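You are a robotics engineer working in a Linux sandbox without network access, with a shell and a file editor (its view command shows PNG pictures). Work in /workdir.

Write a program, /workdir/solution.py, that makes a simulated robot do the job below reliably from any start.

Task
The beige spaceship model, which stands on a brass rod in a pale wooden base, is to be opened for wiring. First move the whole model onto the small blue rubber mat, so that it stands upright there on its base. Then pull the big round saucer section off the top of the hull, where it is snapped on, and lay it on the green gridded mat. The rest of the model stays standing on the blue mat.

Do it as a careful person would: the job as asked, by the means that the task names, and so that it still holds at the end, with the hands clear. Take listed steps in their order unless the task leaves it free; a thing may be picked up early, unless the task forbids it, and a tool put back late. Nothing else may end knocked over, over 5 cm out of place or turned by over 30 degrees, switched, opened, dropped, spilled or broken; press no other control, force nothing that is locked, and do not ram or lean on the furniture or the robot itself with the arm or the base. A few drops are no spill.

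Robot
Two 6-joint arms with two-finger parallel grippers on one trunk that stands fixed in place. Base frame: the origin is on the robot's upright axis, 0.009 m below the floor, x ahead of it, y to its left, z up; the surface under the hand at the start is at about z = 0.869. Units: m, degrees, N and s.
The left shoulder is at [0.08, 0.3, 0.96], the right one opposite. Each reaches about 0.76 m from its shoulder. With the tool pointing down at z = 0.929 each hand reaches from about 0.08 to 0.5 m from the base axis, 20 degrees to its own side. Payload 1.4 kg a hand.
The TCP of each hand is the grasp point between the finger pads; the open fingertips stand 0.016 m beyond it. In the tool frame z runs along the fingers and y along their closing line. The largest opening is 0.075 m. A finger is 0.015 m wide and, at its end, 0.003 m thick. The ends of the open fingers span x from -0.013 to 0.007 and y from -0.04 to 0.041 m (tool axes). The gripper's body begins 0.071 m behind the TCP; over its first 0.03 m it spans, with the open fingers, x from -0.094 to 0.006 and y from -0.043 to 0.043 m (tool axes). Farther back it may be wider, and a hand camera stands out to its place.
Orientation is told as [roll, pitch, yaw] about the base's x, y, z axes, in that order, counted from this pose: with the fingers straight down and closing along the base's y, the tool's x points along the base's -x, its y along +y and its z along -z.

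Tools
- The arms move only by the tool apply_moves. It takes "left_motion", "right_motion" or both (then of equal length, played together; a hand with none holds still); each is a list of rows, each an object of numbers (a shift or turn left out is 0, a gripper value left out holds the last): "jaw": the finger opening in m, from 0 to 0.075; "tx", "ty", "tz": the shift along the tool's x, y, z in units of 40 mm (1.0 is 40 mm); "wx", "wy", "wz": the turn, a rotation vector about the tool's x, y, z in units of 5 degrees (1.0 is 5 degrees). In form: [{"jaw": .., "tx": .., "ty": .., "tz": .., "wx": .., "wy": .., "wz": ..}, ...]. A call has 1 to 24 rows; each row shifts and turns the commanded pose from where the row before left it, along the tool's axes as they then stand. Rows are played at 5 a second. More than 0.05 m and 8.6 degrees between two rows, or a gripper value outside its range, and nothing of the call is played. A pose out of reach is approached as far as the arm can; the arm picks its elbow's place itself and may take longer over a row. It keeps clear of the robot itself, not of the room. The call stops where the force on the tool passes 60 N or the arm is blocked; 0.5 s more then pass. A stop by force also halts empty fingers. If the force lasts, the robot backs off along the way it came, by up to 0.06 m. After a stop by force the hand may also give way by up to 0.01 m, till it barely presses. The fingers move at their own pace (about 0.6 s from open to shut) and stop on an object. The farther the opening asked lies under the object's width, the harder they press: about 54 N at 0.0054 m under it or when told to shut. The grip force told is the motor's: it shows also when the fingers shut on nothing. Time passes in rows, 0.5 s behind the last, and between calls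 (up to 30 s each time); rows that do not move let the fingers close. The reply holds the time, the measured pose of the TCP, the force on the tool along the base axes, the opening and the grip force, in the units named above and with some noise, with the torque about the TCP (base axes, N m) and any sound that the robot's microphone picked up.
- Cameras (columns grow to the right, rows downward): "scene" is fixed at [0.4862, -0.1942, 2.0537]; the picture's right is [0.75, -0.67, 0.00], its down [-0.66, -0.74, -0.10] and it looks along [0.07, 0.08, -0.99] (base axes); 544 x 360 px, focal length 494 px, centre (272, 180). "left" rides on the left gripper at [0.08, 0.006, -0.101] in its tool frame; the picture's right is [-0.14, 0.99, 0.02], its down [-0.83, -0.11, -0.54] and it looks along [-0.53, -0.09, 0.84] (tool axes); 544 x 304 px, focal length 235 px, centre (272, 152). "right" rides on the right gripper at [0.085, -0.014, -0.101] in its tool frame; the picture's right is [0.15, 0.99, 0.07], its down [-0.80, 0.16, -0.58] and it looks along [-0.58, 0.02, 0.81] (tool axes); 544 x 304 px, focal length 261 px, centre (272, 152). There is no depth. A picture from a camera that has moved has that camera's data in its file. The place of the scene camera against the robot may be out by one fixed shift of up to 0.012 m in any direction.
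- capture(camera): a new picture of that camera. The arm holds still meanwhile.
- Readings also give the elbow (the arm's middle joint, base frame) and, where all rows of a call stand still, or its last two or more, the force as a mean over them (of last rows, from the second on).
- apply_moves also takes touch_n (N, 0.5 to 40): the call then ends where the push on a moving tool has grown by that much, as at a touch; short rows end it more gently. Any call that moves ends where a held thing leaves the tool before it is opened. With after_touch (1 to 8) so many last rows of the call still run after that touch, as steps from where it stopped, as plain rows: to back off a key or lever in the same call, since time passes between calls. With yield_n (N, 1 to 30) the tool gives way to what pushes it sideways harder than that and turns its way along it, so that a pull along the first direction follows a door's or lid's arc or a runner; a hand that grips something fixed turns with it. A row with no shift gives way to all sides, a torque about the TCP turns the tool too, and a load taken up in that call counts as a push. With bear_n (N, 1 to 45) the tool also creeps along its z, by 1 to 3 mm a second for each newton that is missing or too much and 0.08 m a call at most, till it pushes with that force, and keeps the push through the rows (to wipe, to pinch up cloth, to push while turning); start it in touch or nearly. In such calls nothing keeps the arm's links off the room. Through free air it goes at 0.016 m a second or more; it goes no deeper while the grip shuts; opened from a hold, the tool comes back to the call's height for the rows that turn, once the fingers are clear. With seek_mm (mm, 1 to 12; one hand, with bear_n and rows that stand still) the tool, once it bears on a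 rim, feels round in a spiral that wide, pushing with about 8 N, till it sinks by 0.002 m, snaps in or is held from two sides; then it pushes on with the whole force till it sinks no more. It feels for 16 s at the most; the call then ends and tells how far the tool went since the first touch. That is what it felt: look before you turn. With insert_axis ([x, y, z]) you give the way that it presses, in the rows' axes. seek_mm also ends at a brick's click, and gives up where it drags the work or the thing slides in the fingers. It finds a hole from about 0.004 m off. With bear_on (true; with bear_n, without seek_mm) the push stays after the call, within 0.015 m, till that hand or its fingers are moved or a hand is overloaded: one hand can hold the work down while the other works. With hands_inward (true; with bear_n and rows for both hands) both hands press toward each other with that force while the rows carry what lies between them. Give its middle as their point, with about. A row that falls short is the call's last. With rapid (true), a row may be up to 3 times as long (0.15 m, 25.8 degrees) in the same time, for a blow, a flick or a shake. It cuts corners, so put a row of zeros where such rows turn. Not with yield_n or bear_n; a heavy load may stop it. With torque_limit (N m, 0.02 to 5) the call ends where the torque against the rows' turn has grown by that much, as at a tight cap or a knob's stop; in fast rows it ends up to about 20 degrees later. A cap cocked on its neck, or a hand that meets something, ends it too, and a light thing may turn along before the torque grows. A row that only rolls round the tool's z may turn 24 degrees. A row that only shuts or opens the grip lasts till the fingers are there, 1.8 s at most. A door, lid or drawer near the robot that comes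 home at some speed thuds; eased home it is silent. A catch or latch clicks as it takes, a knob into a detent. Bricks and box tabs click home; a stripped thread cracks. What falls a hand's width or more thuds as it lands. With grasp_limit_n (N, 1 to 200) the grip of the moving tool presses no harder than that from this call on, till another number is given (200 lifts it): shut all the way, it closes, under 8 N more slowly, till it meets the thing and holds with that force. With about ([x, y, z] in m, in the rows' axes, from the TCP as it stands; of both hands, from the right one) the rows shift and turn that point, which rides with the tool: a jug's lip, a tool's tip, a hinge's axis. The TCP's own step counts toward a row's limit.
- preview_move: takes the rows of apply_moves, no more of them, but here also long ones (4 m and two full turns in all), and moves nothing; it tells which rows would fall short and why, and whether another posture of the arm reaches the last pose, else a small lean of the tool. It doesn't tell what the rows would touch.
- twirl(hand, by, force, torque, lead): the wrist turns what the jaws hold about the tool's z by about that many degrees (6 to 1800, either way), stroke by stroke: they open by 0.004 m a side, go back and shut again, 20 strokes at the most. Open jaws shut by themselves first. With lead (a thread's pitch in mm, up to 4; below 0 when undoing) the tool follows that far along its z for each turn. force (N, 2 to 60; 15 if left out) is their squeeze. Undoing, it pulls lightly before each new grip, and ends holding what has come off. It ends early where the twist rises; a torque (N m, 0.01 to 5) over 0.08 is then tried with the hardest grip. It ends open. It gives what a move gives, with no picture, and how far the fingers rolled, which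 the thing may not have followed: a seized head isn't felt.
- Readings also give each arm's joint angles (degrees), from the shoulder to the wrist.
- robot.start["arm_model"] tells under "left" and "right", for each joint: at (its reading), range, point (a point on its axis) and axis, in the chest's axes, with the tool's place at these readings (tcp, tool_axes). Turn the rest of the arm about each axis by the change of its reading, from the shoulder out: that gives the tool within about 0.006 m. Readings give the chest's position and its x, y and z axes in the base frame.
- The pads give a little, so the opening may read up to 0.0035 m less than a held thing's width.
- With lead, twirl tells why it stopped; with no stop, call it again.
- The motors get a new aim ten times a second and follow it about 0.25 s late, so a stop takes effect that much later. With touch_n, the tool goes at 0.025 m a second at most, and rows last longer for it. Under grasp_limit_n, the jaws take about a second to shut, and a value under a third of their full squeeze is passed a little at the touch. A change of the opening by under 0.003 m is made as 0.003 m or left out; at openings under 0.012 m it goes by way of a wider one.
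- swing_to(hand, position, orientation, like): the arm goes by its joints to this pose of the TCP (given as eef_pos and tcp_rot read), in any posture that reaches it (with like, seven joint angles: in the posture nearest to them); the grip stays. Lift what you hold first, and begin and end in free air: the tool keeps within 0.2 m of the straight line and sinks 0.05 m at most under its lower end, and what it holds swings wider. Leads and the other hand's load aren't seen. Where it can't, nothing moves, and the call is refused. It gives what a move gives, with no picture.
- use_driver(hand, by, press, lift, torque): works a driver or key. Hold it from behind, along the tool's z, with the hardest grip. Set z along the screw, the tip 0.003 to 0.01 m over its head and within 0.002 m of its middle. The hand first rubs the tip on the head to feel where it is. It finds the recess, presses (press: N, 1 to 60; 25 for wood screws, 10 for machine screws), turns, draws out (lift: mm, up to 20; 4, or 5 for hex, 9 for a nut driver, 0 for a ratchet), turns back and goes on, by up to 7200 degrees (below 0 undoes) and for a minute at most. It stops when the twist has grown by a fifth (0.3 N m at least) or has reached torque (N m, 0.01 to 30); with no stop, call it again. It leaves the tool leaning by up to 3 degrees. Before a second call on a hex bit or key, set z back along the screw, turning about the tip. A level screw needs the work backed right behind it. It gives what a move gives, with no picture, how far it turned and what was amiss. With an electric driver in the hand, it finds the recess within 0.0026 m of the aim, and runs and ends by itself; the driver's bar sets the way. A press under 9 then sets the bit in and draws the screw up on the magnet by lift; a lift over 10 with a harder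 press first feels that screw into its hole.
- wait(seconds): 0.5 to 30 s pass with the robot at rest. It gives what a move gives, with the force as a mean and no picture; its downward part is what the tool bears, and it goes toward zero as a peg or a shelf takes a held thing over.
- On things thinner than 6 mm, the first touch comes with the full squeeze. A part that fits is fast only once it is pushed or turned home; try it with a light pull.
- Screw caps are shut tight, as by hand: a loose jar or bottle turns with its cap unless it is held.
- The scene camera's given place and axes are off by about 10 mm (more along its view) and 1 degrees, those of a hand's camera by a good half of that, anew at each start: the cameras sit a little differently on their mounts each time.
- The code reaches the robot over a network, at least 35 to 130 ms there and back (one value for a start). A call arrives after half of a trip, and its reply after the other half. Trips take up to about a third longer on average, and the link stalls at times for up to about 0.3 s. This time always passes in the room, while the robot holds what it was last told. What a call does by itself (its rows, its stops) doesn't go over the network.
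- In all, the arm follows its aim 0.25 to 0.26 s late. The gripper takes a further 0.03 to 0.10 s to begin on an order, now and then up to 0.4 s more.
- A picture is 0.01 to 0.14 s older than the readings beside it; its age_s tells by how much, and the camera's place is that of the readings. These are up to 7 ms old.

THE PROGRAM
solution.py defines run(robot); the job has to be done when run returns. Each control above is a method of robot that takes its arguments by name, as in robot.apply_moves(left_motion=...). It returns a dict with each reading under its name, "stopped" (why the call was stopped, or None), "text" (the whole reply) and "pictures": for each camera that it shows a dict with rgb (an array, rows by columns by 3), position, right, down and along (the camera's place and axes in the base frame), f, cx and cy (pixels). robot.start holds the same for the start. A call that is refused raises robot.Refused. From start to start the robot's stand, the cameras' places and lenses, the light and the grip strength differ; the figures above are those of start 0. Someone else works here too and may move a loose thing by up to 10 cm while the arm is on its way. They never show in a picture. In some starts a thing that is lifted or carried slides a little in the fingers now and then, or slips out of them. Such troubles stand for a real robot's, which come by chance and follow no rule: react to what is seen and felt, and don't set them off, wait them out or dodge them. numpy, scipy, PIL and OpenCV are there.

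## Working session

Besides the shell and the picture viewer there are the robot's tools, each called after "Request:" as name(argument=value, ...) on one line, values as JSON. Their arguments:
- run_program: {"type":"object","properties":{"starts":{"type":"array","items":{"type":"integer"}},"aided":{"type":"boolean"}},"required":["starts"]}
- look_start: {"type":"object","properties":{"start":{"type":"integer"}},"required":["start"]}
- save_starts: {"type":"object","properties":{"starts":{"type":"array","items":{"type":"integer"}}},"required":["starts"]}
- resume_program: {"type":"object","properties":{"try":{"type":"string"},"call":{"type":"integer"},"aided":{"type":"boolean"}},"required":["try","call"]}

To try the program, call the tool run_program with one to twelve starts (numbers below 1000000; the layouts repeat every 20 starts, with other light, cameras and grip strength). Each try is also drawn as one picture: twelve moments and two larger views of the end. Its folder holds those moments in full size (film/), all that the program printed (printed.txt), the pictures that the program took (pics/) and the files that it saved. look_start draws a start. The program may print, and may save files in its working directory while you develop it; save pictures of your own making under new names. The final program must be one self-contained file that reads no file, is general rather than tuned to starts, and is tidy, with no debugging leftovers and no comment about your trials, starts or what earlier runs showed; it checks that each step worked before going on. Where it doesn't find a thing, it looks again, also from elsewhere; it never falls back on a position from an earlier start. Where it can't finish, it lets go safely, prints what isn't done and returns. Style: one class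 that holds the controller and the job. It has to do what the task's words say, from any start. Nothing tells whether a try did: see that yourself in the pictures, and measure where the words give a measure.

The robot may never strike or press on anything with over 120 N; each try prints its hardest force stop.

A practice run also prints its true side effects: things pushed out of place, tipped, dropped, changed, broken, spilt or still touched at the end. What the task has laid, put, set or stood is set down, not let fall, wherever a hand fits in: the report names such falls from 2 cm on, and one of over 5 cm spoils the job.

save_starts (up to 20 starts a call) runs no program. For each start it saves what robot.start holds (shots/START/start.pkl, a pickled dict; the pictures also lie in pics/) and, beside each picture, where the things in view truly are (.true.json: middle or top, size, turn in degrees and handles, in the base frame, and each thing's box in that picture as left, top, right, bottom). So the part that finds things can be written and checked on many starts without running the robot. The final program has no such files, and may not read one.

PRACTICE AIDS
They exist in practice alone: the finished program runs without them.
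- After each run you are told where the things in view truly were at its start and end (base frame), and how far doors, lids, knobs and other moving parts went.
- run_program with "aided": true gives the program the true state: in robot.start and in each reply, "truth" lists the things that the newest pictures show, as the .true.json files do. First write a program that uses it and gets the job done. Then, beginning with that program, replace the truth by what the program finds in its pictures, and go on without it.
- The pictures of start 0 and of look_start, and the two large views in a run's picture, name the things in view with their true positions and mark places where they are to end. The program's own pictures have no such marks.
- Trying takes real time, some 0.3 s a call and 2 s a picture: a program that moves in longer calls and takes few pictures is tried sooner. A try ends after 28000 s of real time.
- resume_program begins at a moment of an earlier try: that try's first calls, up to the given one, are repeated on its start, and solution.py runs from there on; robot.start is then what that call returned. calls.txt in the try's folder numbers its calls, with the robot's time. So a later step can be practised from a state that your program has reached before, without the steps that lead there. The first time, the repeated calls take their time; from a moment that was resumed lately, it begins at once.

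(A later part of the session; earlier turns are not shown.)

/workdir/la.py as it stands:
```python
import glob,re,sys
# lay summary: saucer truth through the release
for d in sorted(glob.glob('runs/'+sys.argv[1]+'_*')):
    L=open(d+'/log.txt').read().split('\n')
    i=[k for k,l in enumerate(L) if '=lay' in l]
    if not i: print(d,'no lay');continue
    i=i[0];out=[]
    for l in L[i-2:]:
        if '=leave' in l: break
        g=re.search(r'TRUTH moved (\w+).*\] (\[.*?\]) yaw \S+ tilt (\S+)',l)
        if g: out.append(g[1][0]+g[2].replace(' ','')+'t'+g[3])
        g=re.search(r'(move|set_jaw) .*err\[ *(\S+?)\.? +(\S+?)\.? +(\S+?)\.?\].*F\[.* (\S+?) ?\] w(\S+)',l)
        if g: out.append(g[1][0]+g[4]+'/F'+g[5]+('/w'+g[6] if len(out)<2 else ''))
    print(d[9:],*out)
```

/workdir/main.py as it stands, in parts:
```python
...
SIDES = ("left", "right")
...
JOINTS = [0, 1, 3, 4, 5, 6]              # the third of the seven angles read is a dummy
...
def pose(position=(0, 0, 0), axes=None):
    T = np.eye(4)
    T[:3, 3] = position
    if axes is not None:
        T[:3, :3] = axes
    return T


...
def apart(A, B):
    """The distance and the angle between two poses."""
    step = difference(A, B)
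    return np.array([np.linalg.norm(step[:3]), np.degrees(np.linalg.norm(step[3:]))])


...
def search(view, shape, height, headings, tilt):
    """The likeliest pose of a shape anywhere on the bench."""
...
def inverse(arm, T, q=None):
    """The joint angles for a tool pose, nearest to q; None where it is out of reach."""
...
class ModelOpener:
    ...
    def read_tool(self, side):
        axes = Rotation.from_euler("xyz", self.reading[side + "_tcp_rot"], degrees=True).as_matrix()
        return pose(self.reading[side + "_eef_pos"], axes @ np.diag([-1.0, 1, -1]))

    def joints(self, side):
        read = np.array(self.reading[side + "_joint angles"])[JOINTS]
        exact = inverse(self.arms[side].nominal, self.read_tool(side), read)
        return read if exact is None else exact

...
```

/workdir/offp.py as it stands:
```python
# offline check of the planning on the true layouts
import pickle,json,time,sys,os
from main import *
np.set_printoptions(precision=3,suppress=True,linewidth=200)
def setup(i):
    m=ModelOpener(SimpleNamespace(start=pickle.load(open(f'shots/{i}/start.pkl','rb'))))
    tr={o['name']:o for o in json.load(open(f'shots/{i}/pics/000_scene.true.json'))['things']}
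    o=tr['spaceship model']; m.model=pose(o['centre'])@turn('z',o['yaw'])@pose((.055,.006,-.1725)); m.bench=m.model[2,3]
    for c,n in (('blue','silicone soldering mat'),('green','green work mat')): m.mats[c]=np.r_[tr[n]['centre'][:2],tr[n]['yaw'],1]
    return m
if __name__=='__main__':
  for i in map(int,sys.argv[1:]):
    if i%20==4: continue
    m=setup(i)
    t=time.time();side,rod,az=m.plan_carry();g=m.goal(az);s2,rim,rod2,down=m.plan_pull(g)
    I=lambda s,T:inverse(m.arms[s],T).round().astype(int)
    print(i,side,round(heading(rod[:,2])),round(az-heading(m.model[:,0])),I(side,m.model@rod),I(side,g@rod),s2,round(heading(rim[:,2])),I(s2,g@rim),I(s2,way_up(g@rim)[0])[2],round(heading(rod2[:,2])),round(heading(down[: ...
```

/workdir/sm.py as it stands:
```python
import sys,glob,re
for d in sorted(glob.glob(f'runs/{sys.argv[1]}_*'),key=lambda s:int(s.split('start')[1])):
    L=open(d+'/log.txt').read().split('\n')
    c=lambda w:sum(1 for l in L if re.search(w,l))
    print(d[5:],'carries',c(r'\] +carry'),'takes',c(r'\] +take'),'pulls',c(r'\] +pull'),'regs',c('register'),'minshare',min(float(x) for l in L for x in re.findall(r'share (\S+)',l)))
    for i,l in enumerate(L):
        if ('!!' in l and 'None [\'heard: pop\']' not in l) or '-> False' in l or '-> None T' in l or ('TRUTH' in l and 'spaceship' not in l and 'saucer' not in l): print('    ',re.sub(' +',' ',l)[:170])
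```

Request:
run_program(starts=[32,41,42,43,45,46,47,48], aided=true)

```text
start 32: the program ran to its end; ended at 188 s after 111 calls; force stops 0; side effects: none; picture: runs/021_start32/film.png
truly, at the start (base frame, m): spaceship model middle [0.734, -0.131, 1.039], turned -95.0 degrees; soldering mat top [0.526, 0.016, 0.87], turned -89.0 degrees; green work mat middle [0.422, -0.346, 0.868], turned -95.0 degrees; silicone soldering mat middle [0.526, 0.016, 0.869], turned -95.0 degrees; black lead middle [0.647, -0.509, 0.87]; red lead middle [0.652, -0.519, 0.87]
truly, at the end (base frame, m): spaceship model middle [0.507, 0.042, 1.044], turned -56.0 degrees; saucer section middle [0.42, -0.356, 0.892], turned -71.0 degrees; green work mat middle [0.422, -0.346, 0.868], turned -95.0 degrees
truly, parts that move: clamp lever turns from 0 (shut) to 42 (open) degrees: -0 at the start, -0 to -0 on the way, -0 at the end; fine current knob turns from 0 (shut) to 300 (open) degrees: 0 at the start, 0 to 0 on the way, 0 at the end; current knob turns from 0 (shut) to 300 (open) degrees: 150 at the start, 150 to 150 on the way, 150 at the end; fine voltage knob turns from 0 (shut) to 300 (open) degrees: 0 at the start, 0 to 0 on the way, 0 at the end; voltage knob turns from 0 (shut) to 300 (open) degrees: 0 at the start, 0 to 0 on the way, 0 at the end; power button slides from 0 (shut) to 4 (open) mm: -0 at the start, -0 to -0 on the way, -0 at the end
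Done.
time 188.3

start 41: the program ran to its end; ended at 634 s after 387 calls; force stops 0; side effects: none; picture: runs/021_start41/film.png
truly, at the start (base frame, m): spaceship model middle [0.73, 0.219, 1.032], turned -84.0 degrees; soldering mat top [0.497, 0.322, 0.862], turned -78.0 degrees; silicone soldering mat middle [0.497, 0.322, 0.862], turned -84.0 degrees; green work mat middle [0.466, -0.054, 0.861], turned -84.0 degrees; blue led board middle [0.663, -0.518, 0.865], turned -62.0 degrees; black lead middle [0.719, -0.171, 0.863]; long clip jaw middle [0.748, -0.259, 0.867], turned to -0.0 degrees (shut 0.0, open 22.0); red lead middle [0.73, -0.174, 0.864]; long crocodile clip middle [0.76, -0.253, 0.862], turned -153.0 degrees; red clip lead middle [0.815, -0.168, 0.863]; wiring note middle [0.732, -0.017, 0.86], its own corners [[0.624, 0.036, 0.86], [0.64, -0.093, 0.86], [0.839, -0.069, 0.86], [0.823, 0.06, 0.86]], 100% lying open; red led board middle [0.68, -0.644, 0.865], turned -84.0 degrees
truly, at the end (base frame, m): spaceship model middle [0.478, 0.348, 1.037], turned -57.0 degrees; strip of masking tape middle [0.423, 0.447, 1.207], turned -57.0 degrees; fine enamelled wire middle [0.501, 0.308, 1.049]; silicone soldering mat middle [0.497, 0.324, 0.862], turned -83.0 degrees
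truly, parts that move: long clip jaw turns from 0 (shut) to 22 (open) degrees: -0 at the start, -0 to -0 on the way, -0 at the end; fine current knob turns from 0 (shut) to 300 (open) degrees: 0 at the start, 0 to 0 on the way, 0 at the end; current knob turns from 0 (shut) to 300 (open) degrees: 150 at the start, 150 to 150 on the way, 150 at the end; fine voltage knob turns from 0 (shut) to 300 (open) degrees: 0 at the start, 0 to 0 on the way, 0 at the end; voltage knob turns from 0 (shut) to 300 (open) degrees: 0 at the start, 0 to 0 on the way, 0 at the end; red rocker switch turns from -12 (shut) to 12 (open) degrees: -12 at the start, -12 to -12 on the way, -12 at the end; power button slides from 0 (shut) to 4 (open) mm: -0 at the start, -0 to -0 on the way, -0 at the end; clamp lever turns from 0 (shut) to 42 (open) degrees: -0 at the start, -0 to -0 on the way, -0 at the end
Done.
time 634.1

start 42: the program ran to its end; ended at 187 s after 128 calls; force stops 0; side effects: none; picture: runs/021_start42/film.png
truly, at the start (base frame, m): spaceship model middle [0.736, 0.116, 1.029], turned -89.0 degrees; soldering mat top [0.513, 0.239, 0.859], turned -83.0 degrees; silicone soldering mat middle [0.513, 0.239, 0.858], turned -89.0 degrees; green work mat middle [0.449, -0.133, 0.858], turned -89.0 degrees; black lead middle [0.689, -0.276, 0.859]; red lead middle [0.692, -0.289, 0.859]; barrel plug middle [0.677, -0.5, 0.862], turned -152.0 degrees; wiring note middle [0.717, -0.119, 0.856], its own corners [[0.615, -0.057, 0.856], [0.619, -0.187, 0.856], [0.819, -0.18, 0.856], [0.814, -0.051, 0.856]], 100% lying open; blue led board middle [0.631, -0.595, 0.861], turned -64.0 degrees; red clip lead middle [0.783, -0.24, 0.857]; soft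 dusting brush middle [0.624, 0.635, 0.86], turned -113.0 degrees; soldering iron cord middle [0.843, -0.286, 0.895]
truly, at the end (base frame, m): spaceship model middle [0.483, 0.266, 1.034], turned -49.0 degrees; strip of masking tape middle [0.414, 0.355, 1.204], turned -49.0 degrees; blue led board middle [0.631, -0.595, 0.861], turned -64.0 degrees
truly, parts that move: fine current knob turns from 0 (shut) to 300 (open) degrees: 0 at the start, 0 to 0 on the way, 0 at the end; current knob turns from 0 (shut) to 300 (open) degrees: 150 at the start, 150 to 150 on the way, 150 at the end; fine voltage knob turns from 0 (shut) to 300 (open) degrees: 0 at the start, 0 to 0 on the way, 0 at the end; voltage knob turns from 0 (shut) to 300 (open) degrees: 0 at the start, 0 to 0 on the way, 0 at the end; clamp lever turns from 0 (shut) to 42 (open) degrees: -0 at the start, -0 to -0 on the way, -0 at the end
Done.
time 186.5

start 43: the program ran to its end; ended at 201 s after 125 calls; force stops 0; side effects: none; picture: runs/021_start43/film.png
truly, at the start (base frame, m): spaceship model middle [0.754, -0.103, 1.032], turned -89.0 degrees; soldering mat top [0.53, 0.019, 0.862], turned -83.0 degrees; green work mat middle [0.469, -0.352, 0.861], turned -89.0 degrees; soft dusting brush middle [0.634, 0.424, 0.864], turned -70.0 degrees; silicone soldering mat middle [0.53, 0.019, 0.862], turned -89.0 degrees; red paint brush middle [0.674, 0.499, 0.864], turned -60.0 degrees; wiring note middle [0.736, -0.337, 0.86], its own corners [[0.633, -0.276, 0.86], [0.639, -0.406, 0.86], [0.838, -0.398, 0.86], [0.833, -0.268, 0.86]], 100% lying open; black lead middle [0.713, -0.485, 0.864]; red lead middle [0.712, -0.505, 0.863]; sanding block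 middle [0.647, 0.632, 0.875], turned -89.0 degrees; long clip jaw middle [0.736, -0.558, 0.867], turned to -0.0 degrees (shut 0.0, open 22.0); long crocodile clip middle [0.748, -0.552, 0.862], turned -153.0 degrees
truly, at the end (base frame, m): spaceship model middle [0.511, 0.039, 1.037], turned -49.0 degrees; saucer section middle [0.477, -0.367, 0.885], turned -66.0 degrees; green work mat middle [0.469, -0.352, 0.861], turned -89.0 degrees; soft dusting brush middle [0.634, 0.424, 0.864], turned -70.0 degrees; sanding block middle [0.647, 0.632, 0.875], turned -89.0 degrees; red paint brush middle [0.674, 0.499, 0.864], turned -60.0 degrees
truly, parts that move: long clip jaw turns from 0 (shut) to 22 (open) degrees: -0 at the start, -0 to -0 on the way, -0 at the end; fine current knob turns from 0 (shut) to 300 (open) degrees: 0 at the start, 0 to 0 on the way, 0 at the end; current knob turns from 0 (shut) to 300 (open) degrees: 150 at the start, 150 to 150 on the way, 150 at the end; fine voltage knob turns from 0 (shut) to 300 (open) degrees: 0 at the start, 0 to 0 on the way, 0 at the end; voltage knob turns from 0 (shut) to 300 (open) degrees: 0 at the start, 0 to 0 on the way, 0 at the end; clamp lever turns from 0 (shut) to 42 (open) degrees: -0 at the start, -0 to -0 on the way, -0 at the end
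Done.
time 200.5

start 45: the program ran to its end; ended at 179 s after 114 calls; force stops 0; side effects: none; picture: runs/021_start45/film.png
truly, at the start (base frame, m): spaceship model middle [0.749, 0.19, 1.034], turned -88.0 degrees; soldering mat top [0.525, 0.31, 0.865], turned -82.0 degrees; silicone soldering mat middle [0.525, 0.31, 0.864], turned -88.0 degrees; green work mat middle [0.467, -0.062, 0.863], turned -88.0 degrees; barrel plug middle [0.7, -0.426, 0.867], turned -155.0 degrees; red lead middle [0.718, -0.204, 0.865]; black lead middle [0.714, -0.19, 0.865]; long crocodile clip middle [0.745, -0.226, 0.864], turned -140.0 degrees; wiring note middle [0.734, -0.045, 0.862], its own corners [[0.631, 0.015, 0.862], [0.637, -0.114, 0.862], [0.837, -0.104, 0.862], [0.83, 0.025, 0.862]], 100% lying open; red clip lead middle [0.79, -0.14, 0.863]
truly, at the end (base frame, m): spaceship model middle [0.504, 0.341, 1.039], turned -58.0 degrees; strip of masking tape middle [0.451, 0.44, 1.21], turned -58.0 degrees; blue led board middle [0.618, -0.571, 0.866], turned -71.0 degrees; fine enamelled wire middle [0.49, 0.314, 1.044]
truly, parts that move: heat dial turns from 0 (shut) to 270 (open) degrees: 0 at the start, 0 to 0 on the way, 0 at the end; fine current knob turns from 0 (shut) to 300 (open) degrees: 0 at the start, 0 to 0 on the way, 0 at the end; current knob turns from 0 (shut) to 300 (open) degrees: 150 at the start, 150 to 150 on the way, 150 at the end; fine voltage knob turns from 0 (shut) to 300 (open) degrees: 0 at the start, 0 to 0 on the way, 0 at the end; voltage knob turns from 0 (shut) to 300 (open) degrees: 0 at the start, 0 to 0 on the way, 0 at the end; earth terminal turns from 0 (shut) to 360 (open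) degrees: 0 at the start, 0 to 0 on the way, 0 at the end; power button slides from 0 (shut) to 4 (open) mm: -0 at the start, -0 to -0 on the way, -0 at the end; clamp lever turns from 0 (shut) to 42 (open) degrees: -0 at the start, -0 to -0 on the way, -0 at the end
Done.
time 178.4

start 46: the program ran to its end; ended at 215 s after 134 calls; force stops 0; side effects: none; picture: runs/021_start46/film.png
truly, at the start (base frame, m): spaceship model middle [0.716, 0.096, 1.033], turned -91.0 degrees; soldering mat top [0.497, 0.226, 0.863], turned -85.0 degrees; silicone soldering mat middle [0.497, 0.226, 0.862], turned -91.0 degrees; green work mat middle [0.422, -0.143, 0.861], turned -91.0 degrees; black lead middle [0.66, -0.29, 0.863]; red lead middle [0.662, -0.3, 0.863]; barrel plug middle [0.639, -0.517, 0.866], turned -156.0 degrees; wiring note middle [0.69, -0.138, 0.86], its own corners [[0.589, -0.073, 0.86], [0.59, -0.203, 0.86], [0.79, -0.202, 0.86], [0.789, -0.072, 0.86]], 100% lying open; red clip lead middle [0.747, -0.242, 0.861]; blue led board middle [0.575, -0.653, 0.865], turned -47.0 degrees; soft dusting brush middle [0.556, 0.679, 0.864], turned -91.0 degrees; soldering iron cord middle [0.818, -0.302, 0.898]; soldering iron middle [0.842, -0.297, 1.008], turned -91.0 degrees; red paint brush middle [0.689, 0.644, 0.864], turned -94.0 degrees
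truly, at the end (base frame, m): spaceship model middle [0.465, 0.249, 1.037], turned -51.0 degrees; fine yellow wire middle [0.417, 0.319, 1.116]; strip of masking tape middle [0.399, 0.342, 1.208], turned -51.0 degrees; blue led board middle [0.575, -0.653, 0.865], turned -47.0 degrees; barrel plug middle [0.639, -0.517, 0.866], turned -156.0 degrees; red led board middle [0.565, -0.755, 0.865], turned -91.0 degrees; saucer section middle [0.429, -0.15, 0.885], turned -38.0 degrees; green work mat middle [0.422, -0.143, 0.861], turned -91.0 degrees; soft dusting brush middle [0.556, 0.679, 0.864], turned -91.0 degrees
truly, parts that move: fine current knob turns from 0 (shut) to 300 (open) degrees: 0 at the start, 0 to 0 on the way, 0 at the end; current knob turns from 0 (shut) to 300 (open) degrees: 150 at the start, 150 to 150 on the way, 150 at the end; fine voltage knob turns from 0 (shut) to 300 (open) degrees: 0 at the start, 0 to 0 on the way, 0 at the end; voltage knob turns from 0 (shut) to 300 (open) degrees: 0 at the start, 0 to 0 on the way, 0 at the end; earth terminal turns from 0 (shut) to 360 (open) degrees: 0 at the start, 0 to 0 on the way, 0 at the end; clamp lever turns from 0 (shut) to 42 (open) degrees: -0 at the start, -0 to -0 on the way, -0 at the end
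Done.
time 214.9

start 47: the program ran to its end; ended at 265 s after 183 calls; force stops 0; side effects: none; picture: runs/021_start47/film.png
truly, at the start (base frame, m): spaceship model middle [0.749, -0.131, 1.028], turned -86.0 degrees; soldering mat top [0.521, -0.02, 0.859], turned -80.0 degrees; green work mat middle [0.477, -0.394, 0.857], turned -86.0 degrees; soft dusting brush middle [0.587, 0.397, 0.859], turned -116.0 degrees; red paint brush middle [0.669, 0.411, 0.859], turned -92.0 degrees; silicone soldering mat middle [0.521, -0.02, 0.858], turned -86.0 degrees; wiring note middle [0.743, -0.367, 0.856], its own corners [[0.637, -0.311, 0.856], [0.649, -0.44, 0.856], [0.848, -0.423, 0.856], [0.837, -0.293, 0.856]], 100% lying open; ribbed paint test plate middle [0.763, 0.441, 0.858], turned -128.0 degrees; black lead middle [0.725, -0.521, 0.859]; red lead middle [0.729, -0.531, 0.859]; wooden stirring stick middle [0.84, 0.374, 0.856], turned -21.0 degrees
truly, at the end (base frame, m): spaceship model middle [0.493, 0.0, 1.033], turned -45.0 degrees; saucer section middle [0.495, -0.411, 0.881], turned -72.0 degrees; green work mat middle [0.477, -0.394, 0.857], turned -86.0 degrees
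truly, parts that move: clamp lever turns from 0 (shut) to 42 (open) degrees: -0 at the start, -0 to -0 on the way, -0 at the end; fine current knob turns from 0 (shut) to 300 (open) degrees: 0 at the start, 0 to 0 on the way, 0 at the end; current knob turns from 0 (shut) to 300 (open) degrees: 150 at the start, 150 to 150 on the way, 150 at the end; fine voltage knob turns from 0 (shut) to 300 (open) degrees: 0 at the start, 0 to 0 on the way, 0 at the end; voltage knob turns from 0 (shut) to 300 (open) degrees: 0 at the start, 0 to 0 on the way, 0 at the end
Done.
time 264.9

start 48: the program ran to its end; ended at 221 s after 128 calls; force stops 0; side effects: none; picture: runs/021_start48/film.png
truly, at the start (base frame, m): spaceship model middle [0.731, -0.108, 1.038], turned -92.0 degrees; soldering mat top [0.515, 0.027, 0.868], turned -86.0 degrees; green work mat middle [0.431, -0.34, 0.867], turned -92.0 degrees; soft dusting brush middle [0.615, 0.449, 0.869], turned -84.0 degrees; silicone soldering mat middle [0.515, 0.027, 0.867], turned -92.0 degrees; red paint brush middle [0.709, 0.421, 0.869], turned -123.0 degrees; wiring note middle [0.699, -0.341, 0.865], its own corners [[0.6, -0.274, 0.865], [0.598, -0.404, 0.865], [0.798, -0.408, 0.865], [0.8, -0.278, 0.865]], 100% lying open; black lead middle [0.665, -0.493, 0.868]; red lead middle [0.671, -0.5, 0.868]; sanding block middle [0.667, 0.632, 0.88], turned -92.0 degrees; ribbed paint test plate middle [0.806, 0.456, 0.868], turned -110.0 degrees
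truly, at the end (base frame, m): spaceship model middle [0.492, 0.054, 1.042], turned -52.0 degrees; saucer section middle [0.432, -0.35, 0.891], turned -65.0 degrees; green work mat middle [0.431, -0.34, 0.867], turned -92.0 degrees; soft dusting brush middle [0.615, 0.449, 0.869], turned -84.0 degrees; strip of masking tape middle [0.429, 0.148, 1.213], turned -52.0 degrees
truly, parts that move: fine current knob turns from 0 (shut) to 300 (open) degrees: 0 at the start, 0 to 0 on the way, 0 at the end; current knob turns from 0 (shut) to 300 (open) degrees: 150 at the start, 150 to 150 on the way, 150 at the end; fine voltage knob turns from 0 (shut) to 300 (open) degrees: 0 at the start, 0 to 0 on the way, 0 at the end; voltage knob turns from 0 (shut) to 300 (open) degrees: 0 at the start, 0 to 0 on the way, 0 at the end; clamp lever turns from 0 (shut) to 42 (open) degrees: -0 at the start, -0 to -0 on the way, -0 at the end
Done.
time 221.1
```

```bash
cd /workdir && python3 sm.py 021 | cut -c1-140; python3 la.py 021; grep -E "plan_carry|\] *(take|=take|carry|=carry|=lift|open_model|pull|set_down)|set_jaw left 0.000" runs/021_start41/log.txt | sed 's/  */ /g' | cut -c1-150
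```

```text
021_start32 carries 1 takes 3 pulls 1 regs 14 minshare 0.12
     [ 1] move left T[0.305 0.298 1.113][-179.6 0.1 179.5] 0.040 -> False err[ 3. -0. -0.][-0. -0.6 -0.1] F[0.2 0.5 0.6] w0.0751 g0.1
     [ 4] move right T[ 0.237 -0.462 1.114][-179.7 0.1 179.9] 0.040 -> False err[ 1. -0. 0.][-0.1 -0.2 0. ] F[-0.3 0.5 -0.4] w0.0751 g0.0
021_start41 carries 3 takes 9 pulls 3 regs 42 minshare 0.14
     [124] !! stopped in row 4 (right hand): the arm was blocked; the commanded pose is now the measured one []
     [124] bear right 17.500 -> False err[0. 0. 0.][0. 0. 0.] F[-6.6 -8.6 -2.5] w0.0295 g23.8
     [126] !! stopped in row 8 (left hand): the arm was blocked; the commanded pose is now the measured one []
     [126] bear left -21.000 -> False err[0. 0. 0.][0. 0. 0.] F[-3.9 0.2 2.1] w0.0095 g49.8
     [128] !! stopped in row 5 (right hand): the arm was blocked; the commanded pose is now the measured one []
     [128] bear right 19.000 -> False err[0. 0. 0.][0. 0. 0.] F[-6.1 -7.2 -6.7] w0.0291 g20.8
     [131] !! stopped in row 24 (right hand): the arm was blocked; the commanded pose is now the measured one []
     [131] bear right 20.500 -> False err[0. 0. 0.][0. 0. 0.] F[ -7.7 -10.7 -6.5] w0.0284 g22.0
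     [133] !! stopped in row 10 (left hand): the arm was blocked; the commanded pose is now the measured one []
     [133] bear left -24.000 -> False err[0. 0. 0.][0. 0. 0.] F[-6.9 0.4 1.7] w0.0094 g49.7
     [135] !! stopped in row 9 (right hand): the arm was blocked; the commanded pose is now the measured one []
     [135] bear right 22.000 -> False err[0. 0. 0.][0. 0. 0.] F[-6.7 -8.1 -8.8] w0.0279 g19.6
     [137] =pull -> False 
     [244] !! stopped in row 4 (right hand): the arm was blocked; the commanded pose is now the measured one []
     [244] bear right 17.500 -> False err[0. 0. 0.][0. 0. 0.] F[-7. -7.5 -3.4] w0.0288 g22.3
     [246] !! stopped in row 8 (left hand): the arm was blocked; the commanded pose is now the measured one []
     [246] bear left -21.000 -> False err[0. 0. 0.][0. 0. 0.] F[-3.7 1.8 1.3] w0.0092 g50.0
     [248] !! stopped in row 5 (right hand): the arm was blocked; the commanded pose is now the measured one []
     [248] bear right 19.000 -> False err[0. 0. 0.][0. 0. 0.] F[-4.8 -6.4 -6. ] w0.0281 g20.0
     [251] !! stopped in row 24 (right hand): the arm was blocked; the commanded pose is now the measured one []
     [251] bear right 20.500 -> False err[0. 0. 0.][0. 0. 0.] F[ -8.6 -10.6 -7.3] w0.0274 g21.0
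     [253] !! stopped in row 10 (left hand): the arm was blocked; the commanded pose is now the measured one []
     [253] bear left -24.000 -> False err[0. 0. 0.][0. 0. 0.] F[-4.2 0.8 -0.6] w0.0092 g50.1
     [255] !! stopped in row 9 (right hand): the arm was blocked; the commanded pose is now the measured one []
     [255] bear right 22.000 -> False err[0. 0. 0.][0. 0. 0.] F[ -9.8 -11.3 -10.1] w0.0267 g19.9
     [257] =pull -> False 
021_start42 carries 1 takes 3 pulls 1 regs 17 minshare 0.19
021_start43 carries 1 takes 3 pulls 1 regs 14 minshare 0.14
021_start45 carries 1 takes 3 pulls 1 regs 14 minshare 0.1
021_start46 carries 1 takes 3 pulls 1 regs 15 minshare 0.15
021_start47 carries 2 takes 4 pulls 1 regs 20 minshare 0.25
021_start48 carries 1 takes 3 pulls 1 regs 14 minshare 0.14
start32 s[0.434,-0.353,0.909]t20 m9/F4.5/w0.0285 s[0.429,-0.352,0.9]t15 s0/F0.9 s0/F2. s0/F-0.7 m-3/F-2.3 m-4/F-2.8
start41 s[0.485,-0.056,0.903]t21 m8/F2.4/w0.0301 s6/F0.8 s6/F0.9 s6/F1.4 m3/F-2. m-2/F-4.3
start42 s[0.467,-0.137,0.899]t20 m8/F3.1/w0.0294 s8/F-0.5 s8/F-0.6 s8/F0.3 m-0/F-1.7 m-4/F-2.5
start43 s[0.486,-0.361,0.899]t20 m8/F4./w0.0275 s5/F2.2 s2/F-0.5 s2/F-0.3 m-2/F1. m-5/F-1.8
start45 s[0.48,-0.06,0.903]t19 m8/F1.5/w0.0281 s4/F1.1 s4/F1.6 s4/F1.7 m1/F-2.2 m-5/F-1.6
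start46 s[0.435,-0.139,0.903]t20 m7/F2.7/w0.0288 s7/F-0.7 s7/F-0.6 s7/F-0.8 s[0.429,-0.15,0.885]t8 m-1/F-2. m-4/F-2.7
start47 s[0.502,-0.408,0.894]t18 m9/F2.7/w0.0218 s6/F1.7 s6/F2.3 s5/F2.1 m1/F-2.4 m-5/F-2.8
start48 s[0.442,-0.344,0.907]t20 m8/F3.7/w0.0304 s4/F0.3 s3/F1.3 s3/F1.6 m-2/F-3.5 m-4/F-2.2
[ 15] plan_carry -> (left,H[0.008 0.01 0.202]az60 dip-0.0,-53.871) 
[ 15] take left H[0.008 0.01 0.202]az60 dip-0.0 rod
[ 32] set_jaw left 0.000 50 -> True err[ 0. -1. 0.][-1. 0.5 -0.1] F[-1.3 0.9 0.8] w0.0085 g50.5
[ 32] =take -> True 
[ 32] carry left -53.871
[ 39] =lift -> True 
[ 56] =carry -> H[0.011 0.011 0.209]az60 dip-0.7 
[ 56] set_down left H[0.011 0.011 0.209]az60 dip-0.7
[ 63] open_model
[ 64] take left H[0.007 0.008 0.202]az60 dip-0.0 rod
[ 91] set_jaw left 0.000 50 -> True err[-1. -1. -0.][-1. -0.2 0.2] F[2.4 0.3 0.5] w0.0094 g50.0
[ 91] =take -> True 
[ 91] take right H[ 0.102 -0.062 0.368]az80 dip-0.0 saucer
[104] =take -> True 
[104] pull right
[152] plan_carry -> (left,H[0.008 0.01 0.202]az60 dip-0.0,-53.199) 
[152] take left H[0.008 0.01 0.202]az60 dip-0.0 rod
[167] set_jaw left 0.000 50 -> True err[ 1. -1. 1.][-0.8 0.2 -0. ] F[-3.2 -1.2 1.2] w0.0084 g50.4
[167] =take -> True 
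[167] carry left -53.199
[172] =lift -> True 
[181] =carry -> H[0.009 0.012 0.204]az61 dip-0.5 
[181] set_down left H[0.009 0.012 0.204]az61 dip-0.5
[189] open_model
[190] take left H[0.007 0.008 0.202]az60 dip-0.0 rod
[210] set_jaw left 0.000 50 -> True err[ 0. -0. -0.][-1. -0.2 -0.2] F[ 2.6 -0.6 0. ] w0.0092 g50.0
[210] =take -> True 
[210] take right H[ 0.102 -0.062 0.368]az80 dip-0.0 saucer
[224] =take -> True 
[224] pull right
[272] plan_carry -> (left,H[0.008 0.01 0.202]az60 dip-0.0,-56.761) 
[272] take left H[0.008 0.01 0.202]az60 dip-0.0 rod
[293] set_jaw left 0.000 50 -> True err[ 1. -2. -1.][-0.8 0.5 -0.2] F[ 2.5 1.5 -0.3] w0.0085 g50.6
[293] =take -> True 
[293] carry left -56.761
[298] =lift -> True 
[306] =carry -> H[0.009 0.013 0.203]az60 dip-0.3 
[306] set_down left H[0.009 0.013 0.203]az60 dip-0.3
[314] open_model
[315] take left H[0.007 0.008 0.202]az60 dip-0.0 rod
[331] set_jaw left 0.000 50 -> True err[-1. -0. -1.][-0.9 -0.1 -0. ] F[-3. -1.1 -0.1] w0.0091 g50.4
[331] =take -> True 
[331] take right H[ 0.102 -0.062 0.368]az80 dip-0.0 saucer
[345] =take -> True 
[345] pull right
```

```bash
cd /workdir && grep -E "^\[(1(0[5-9]|1.|2[0-9])|3(4[6-9]|5.|6[0-9]))\]" runs/021_start41/log.txt | grep -vE "resume|!! stopped" | sed 's/  */ /g; s/ -> True//' | cut -c1-130; for f in runs/0{17,18,19,20,21}_*/log.txt; do echo -n "${f:9:7}:$(grep -A1 'heard: pop' $f | grep -oE 'bear \w+ \S+' | head -1 | sed 's/bear //; s/00$//; s/right//') $(grep -A3 'heard: pop' $f | grep -oE 'bear \w+ \S+' | head -1| sed 's/bear //; s/00$//; s/right//'); "; done
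```

```text
[105] bear left -6.000 err[-1. -1. -3.][-1.1 0.2 0.3] F[0.9 0.8 6.9] w0.0094 g49.8
[106] bear right 4.000 err[ 1. -1. 2.][ 0.3 -0. 0. ] F[-2.9 -3.9 -2.8] w0.0297 g24.5
[107] bear left -7.500 err[-1. -1. -4.][-1.2 0.2 0.2] F[1.7 0. 8.5] w0.0094 g49.8
[108] bear right 5.500 err[ 2. -1. 3.][ 0.4 -0.1 -0.1] F[-2.5 -2.6 -2.4] w0.0297 g24.3
[109] bear left -9.000 err[-1. -0. -5.][-1.1 0.3 0.3] F[ 0.8 -0.5 10.1] w0.0094 g49.8
[110] bear right 7.000 err[ 1. -1. 4.][ 0.6 -0.2 -0.1] F[1.7 2.5 0. ] w0.0297 g23.8
[111] bear left -10.500 err[-2. -1. -6.][-1.2 0.7 0.3] F[ 2.3 -0.2 9.7] w0.0094 g49.6
[112] bear right 8.500 err[ 1. -1. 5.][ 0.6 -0.3 -0.1] F[-2.4 -3. -6.4] w0.0297 g24.6
[113] bear left -12.000 err[-2. -0. -7.][-1.2 0.8 0.3] F[ 2.8 -0.4 11.5] w0.0094 g50.0
[114] bear right 10.000 err[ 1. -1. 6.][ 0.7 -0.4 -0.1] F[ 0.4 -1.1 -5. ] w0.0297 g24.4
[115] bear left -13.500 err[-2. -1. -7.][-1.2 0.9 0.2] F[ 3.7 0.7 11.2] w0.0094 g50.5
[116] bear right 11.500 err[ 1. -1. 7.][ 0.8 -0.5 -0.1] F[ 1. 2.9 -4.8] w0.0297 g23.9
[117] bear left -15.000 err[-3. -1. -9.][-1.2 1.1 0.2] F[ 2.1 0.1 14.6] w0.0094 g49.8
[118] bear right 13.000 err[ 0. -1. 8.][ 1. -0.6 -0.2] F[ 5.9 4.9 -3. ] w0.0297 g24.3
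[119] bear left -16.500 err[ -3. -0. -12.][-1.3 1.6 0.4] F[ 2. 0.2 13.8] w0.0094 g49.6
[120] bear right 14.500 err[ 1. -2. 9.][ 1. -0.8 -0.2] F[ -2.8 -4.2 -11. ] w0.0297 g24.5
[121] bear left -18.000 err[ -3. -1. -15.][-1.3 2.5 0.3] F[ 3.2 -0.2 14.2] w0.0094 g50.1
[122] bear right 16.000 err[ 0. -2. 10.][ 1.3 -1. -0.2] F[ 5. 4.4 -6.2] w0.0297 g24.4
[123] bear left -19.500 err[ -4. -1. -17.][-1.5 2.6 0.5] F[ 4. 0.6 17.1] w0.0094 g50.1
[124] bear right 17.500 -> False err[0. 0. 0.][0. 0. 0.] F[-6.6 -8.6 -2.5] w0.0295 g23.8
[126] bear left -21.000 -> False err[0. 0. 0.][0. 0. 0.] F[-3.9 0.2 2.1] w0.0095 g49.8
[127] TRUTH moved spaceship model [0.476, 0.351, 1.037] [0.48, 0.345, 1.05] yaw -56.0 tilt 4 [0.865, 1.234]
[127] TRUTH moved saucer section [0.576, 0.215, 1.229] [0.57, 0.219, 1.253] yaw -56.0 tilt 4 [1.214, 1.292]
[128] TRUTH moved spaceship model [0.48, 0.345, 1.05] [0.481, 0.339, 1.042] yaw -59.0 tilt 4 [0.855, 1.228]
[128] TRUTH moved saucer section [0.57, 0.219, 1.253] [0.57, 0.213, 1.245] yaw -59.0 tilt 4 [1.204, 1.286]
[128] bear right 19.000 -> False err[0. 0. 0.][0. 0. 0.] F[-6.1 -7.2 -6.7] w0.0291 g20.8
[346] bear left -6.000 err[-1. -0. -4.][-1.1 0.3 -0. ] F[-3.3 -0.3 7. ] w0.0091 g50.1
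[347] bear right 4.000 err[1. 1. 3.][ 0.8 -0.2 0.1] F[ 0.5 1.4 -2.4] w0.0302 g23.7
[348] bear left -7.500 err[-1. -0. -4.][-1.2 0.5 -0.1] F[-5.1 0.2 7. ] w0.0091 g50.0
[349] bear right 5.500 err[2. 0. 4.][ 0.8 -0.3 0.1] F[-6.9 -7.2 -9.9] w0.0302 g23.9
[350] bear left -9.000 err[-2. -0. -6.][-1.3 0.7 -0. ] F[-3.5 0. 8.9] w0.0091 g50.2
[351] bear right 7.000 err[ 2. -0. 5.][ 0.9 -0.3 0.1] F[ 2.8 3. -4.3] w0.0302 g23.4
[352] bear left -10.500 err[-2. -2. -7.][-1.3 1. -0.2] F[-1.3 0. 10.6] w0.0091 g50.0
[353] bear right 8.500 err[ 1. -1. 6.][ 1. -0.4 0. ] F[-0.4 -0.3 -7.9] w0.0302 g23.9
[354] bear left -12.000 err[-2. -0. -8.][-1.3 1.1 -0.1] F[-2.7 -1.1 12.7] w0.0091 g49.9
[355] bear right 10.000 err[ 2. -1. 7.][ 1.1 -0.6 0. ] F[ 0.7 2. -6.8] w0.0302 g23.8
[356] bear left -13.500 err[-2. -1. -9.][-1.4 1.2 -0.1] F[-4. -1.3 13.7] w0.0091 g49.7
[357] bear right 11.500 err[ 1. -0. 7.][ 1.3 -0.6 0. ] F[ 4.9 4.9 -3. ] w0.0302 g23.1
[358] bear left -15.000 err[ -1. -1. -12.][-1.4 1.8 -0.2] F[-2.3 0. 12.2] w0.0091 g50.4
[359] bear right 13.000 err[ 2. -2. 9.][ 1.3 -0.7 0. ] F[ 3.2 5.3 -7.9] w0.0302 g23.2
[360] bear left -16.500 err[ -1. -1. -13.][-1.4 2.1 -0.2] F[-0.2 -0.2 13.3] w0.0091 g50.1
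[361] bear right 14.500 err[ 2. -2. 10.][ 1.5 -1. 0. ] F[ 5.5 6.7 -6.9] w0.0302 g23.6
[362] bear left -18.000 err[ -2. -1. -17.][-1.5 2.6 -0.1] F[-2.7 0.3 15.6] w0.0091 g50.0
[363] bear right 16.000 err[ 1. -1. 11.][ 1.7 -1.1 0. ] F[ 2.5 3.1 -11.9] w0.0302 g23.2
[364] TRUTH moved saucer section [0.574, 0.21, 1.229] [0.509, 0.132, 1.47] yaw -53.0 tilt 35 [1.36, 1.579]
[364] !! None ['heard: pop']
[364] bear left -19.500 err[ -2. -1. -19.][-1.4 3.2 -0.1] F[-2.9 -0.6 18. ] w0.0091 g49.9
[365] TRUTH moved saucer section [0.509, 0.132, 1.47] [0.467, 0.168, 1.271] yaw -57.0 tilt 1 [1.237, 1.305]
[365] move right H[0.405 0.143 1.286]az23 dip0.0 0.020 1.000 err[ 5. 7. -10.][-0.4 0.9 0.6] F[3.3 5.4 1.2] w0.0302 g23.8
[366] TRUTH moved saucer section [0.467, 0.168, 1.271] [0.463, 0.163, 1.277] yaw -58.0 tilt 1 [1.242, 1.311]
[366] settle right 0.012 err[ 2. 1. -5.][-0.6 0.4 0.3] F[2.3 2.4 1.2] w0.0302 g23.9
[368] bear left 0.000 err[-0. -2. -1.][-1.2 -0.1 -0.2] F[1.6 1.5 0.2] w0.0091 g49.3
[368] =pull 
[368] lay right H[-0.011 -0.062 0.001]az80 dip0.1 H[ 0.43 -0.089 0.918]az43 dip22.0
[369] TRUTH moved saucer section [0.464, 0.163, 1.277] [0.478, -0.055, 1.242] yaw -39.0 tilt 2 [1.206, 1.278]
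[369] move right H[ 0.43 -0.089 1.248]az43 dip0.0 0.018 None err[ 1. -2. -5.][ 0.3 1.3 -0.5] F[ 1.9 1.1 -0.2] w0.0301 g23.4
start1/: 10.0  10.0; start12: 7.0  7.0; start13: 16.0  16.0; start14: 16.0  16.0; start15: 16.0  16.0; start16:left -19.5 left -19.5; start17:left -15.0 left -15.0; start5/:left -13.5 left -13.5; start18: 16.0  16.0; start19: 17.5  17.5; start20:left -16.5 left -16.5; start21:left -18.0 left -18.0; start22: 4.0  4.0; start23:left -13.5 left -13.5; start25: 13.0  13.0; start26: 17.5  17.5; start35:left -16.5 left -16.5; start37:left -10.5 left -10.5; start25:left -15.0 left -15.0; start26: 16.0  16.0; start27: 8.5  8.5; start28:left -15.0 left -15.0; start29:left -12.0 left -12.0; start30: 16.0  16.0; start31:left -15.0 left -15.0; start35:left -18.0 left -18.0; start28: 13.0  13.0; start32: 5.5  5.5; start33:left -19.5 left -19.5; start34:left -15.0 left -15.0; start36:left -16.5 left -16.5; start38:left -9.0 left -9.0; start39:left -10.5 left -10.5; start40: 10.0  10.0; start32: 4.0  4.0; start41:left -19.5 left -19.5; start42: 4.0  4.0; start43: 11.5  11.5; start45: 4.0  4.0; start46:left -18.0 left -18.0; start47: 16.0  16.0; start48:left -16.5 left -16.5; 
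```

```bash
cd /workdir && cat > lag.py <<'EOF'
import re,ast,sys
from offp import *
m=setup(1)
t=open('runs/021_start41/raw.txt').read().split('#### ')[1:]
def rd(b,s):
    g=lambda k:np.array(ast.literal_eval(re.search(k+r': ?(\[.*?\])',b)[1]))
    ax=Rotation.from_euler('xyz',g(s+'_tcp_rot'),degrees=True).as_matrix()
    return pose(g(s+'_eef_pos'),ax@np.diag([-1.,1,-1])),g(s+'_joint angles')[JOINTS]
for first,last in ((104,136),(224,256)):
  cmd={s:rd(t[first-1],s)[0] for s in SIDES}
  for b in t[first:last]:
    h=b.split('\n')[0];k=ast.literal_eval(h[h.index('{'):]);s='left' if 'left_motion' in k else 'right'
    st=re.search(r'stopped in row (\d+)',b)
    rows=k[s+'_motion'];n=len(rows)
    for r in rows[:int(st[1]) if st else None]:
        cmd[s]=cmd[s]@pose([r.get(a,0)*.04 for a in('tx','ty','tz')],Rotation.from_rotvec(np.radians([r.get(a,0)*5 for a in('wx','wy','wz')])).as_matrix())
    T,q=rd(b,s);qc=inverse(m.arms[s].nominal,cmd[s],q)
    if int(h.split()[0])>first+14: print(h.split()[0],s,n,st and st[1],apart(T,cmd[s]),(qc-q).round(1),re.search(r'time: (\S+)',b)[1])
    if st: cmd={s:rd(b,s)[0] for s in SIDES}
EOF
python3 lag.py; sed -n 100,112p runs/021_start41/calls.txt | cut -c1-150
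```

```text
119 left 4 None [ 0.161 31.19 ] [ 0.6  4.8  4.6 21.7 -0.  -0.1] 165.3
120 right 4 None [ 0.206 32.278] [  0.1  -6.4  -4.8 -19.2  -0.3   3.7] 166.7
121 left 4 None [ 0.173 33.343] [ 0.5  5.   5.3 23.  -0.1 -0.2] 168.2
122 right 4 None [ 0.226 35.466] [  0.1  -7.1  -5.4 -21.   -0.4   4.2] 169.6
123 left 4 None [ 0.186 36.244] [ 0.4  5.4  5.6 25.1 -0.4 -0.4] 171.0
124 right 4 4 [ 0.255 42.218] [ -0.   -7.1  -6.  -26.8  -0.1   5.1] 173.1
125 left 24 None [ 0.159 29.509] [ 0.   5.1  5.6 18.7  0.1 -0.2] 178.5
126 left 8 8 [ 0.217 42.629] [ 0.2  5.9  6.5 30.2  0.4  0.1] 181.0
127 right 24 None [ 0.21  32.601] [ -0.1  -6.6  -5.8 -17.4   0.3   5.7] 186.4
128 right 5 5 [ 0.26  42.958] [ -0.3  -7.   -7.4 -24.9   0.5   7.6] 188.6
129 left 24 None [ 0.162 30.85 ] [ 0.2  4.6  5.2 21.   0.1 -0.4] 194.0
130 left 10 None [ 0.214 41.629] [ 0.1  5.9  7.  28.8 -0.  -0.6] 196.6
131 right 24 24 [ 0.245 38.391] [  0.1  -4.8 -11.7 -19.8  -0.2   4.6] 202.5
132 left 24 None [ 0.163 29.86 ] [-0.2  5.4  5.9 18.6 -0.2 -0.5] 208.0
133 left 12 10 [ 0.24  47.061] [-0.5  7.3  7.  32.7 -1.2  0.2] 210.5
134 right 24 None [ 0.213 33.058] [ -0.   -7.   -5.5 -17.9   0.    5.7] 216.0
135 right 9 9 [ 0.286 47.946] [ -0.4  -7.7  -7.9 -27.9   0.3   9. ] 218.9
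136 right 2 None [0.009 0.64 ] [ 0.  -1.1  0.4  0.1 -0.1 -0.6] 219.9
239 left 4 None [ 0.161 31.041] [ 0.3  5.2  4.6 21.2  0.1 -0.4] 370.5
240 right 4 None [ 0.205 32.018] [  0.1  -7.1  -3.8 -19.4  -0.1   3.7] 371.9
241 left 4 None [ 0.172 33.382] [ 0.3  5.2  5.1 22.9  0.  -0.5] 373.4
242 right 4 None [ 0.226 35.021] [  0.1  -7.7  -4.7 -20.7   0.1   4.2] 374.8
243 left 4 None [ 0.186 36.192] [ 0.5  5.8  5.5 24.7  0.  -0.5] 376.2
244 right 4 4 [ 0.255 41.795] [ -0.2  -7.6  -5.2 -26.8   0.4   4.8] 378.1
245 left 24 None [ 0.16 29.37] [ 0.3  5.2  5.9 18.3  0.7 -0.2] 383.6
246 left 8 8 [ 0.218 42.459] [ 0.2  6.1  7.  29.4  0.7  0.2] 386.0
247 right 24 None [ 0.209 32.36 ] [ -0.2  -6.8  -5.4 -17.5   0.4   5.8] 391.6
248 right 5 5 [ 0.258 42.565] [ -0.1  -7.4  -6.6 -24.8   0.6   7.9] 393.7
249 left 24 None [ 0.16  30.356] [ 0.1  4.6  5.2 20.5 -0.  -0.5] 399.2
250 left 10 None [ 0.214 41.221] [ 0.3  6.   6.9 28.2  0.3 -0.6] 401.8
251 right 24 24 [ 0.248 38.607] [  0.3  -4.8 -11.9 -19.9   0.    4.6] 407.9
252 left 24 None [ 0.164 29.877] [-0.1  5.4  6.1 18.4 -0.3 -0.7] 413.5
253 left 12 10 [ 0.242 47.319] [-0.3  7.1  7.4 32.7 -0.9 -0. ] 416.0
254 right 24 None [ 0.212 33.012] [ -0.1  -6.5  -6.  -17.8   0.2   6. ] 421.5
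255 right 9 9 [ 0.283 47.7  ] [ -0.4  -6.5  -9.6 -27.4   0.5   9.2] 424.9
256 right 2 None [0.013 0.917] [ 0.1 -2.1  1.9 -0.7 -0.2 -0.4] 425.9
100 136.4 s apply_moves
101 137.4 s apply_moves
102 138.4 s apply_moves
103 138.5 s capture
104 142.3 s apply_moves
105 144.9 s apply_moves
106 146.9 s apply_moves
107 148.3 s apply_moves
108 149.7 s apply_moves
109 151.2 s apply_moves
110 152.6 s apply_moves
111 154.0 s apply_moves
112 155.4 s apply_moves
```

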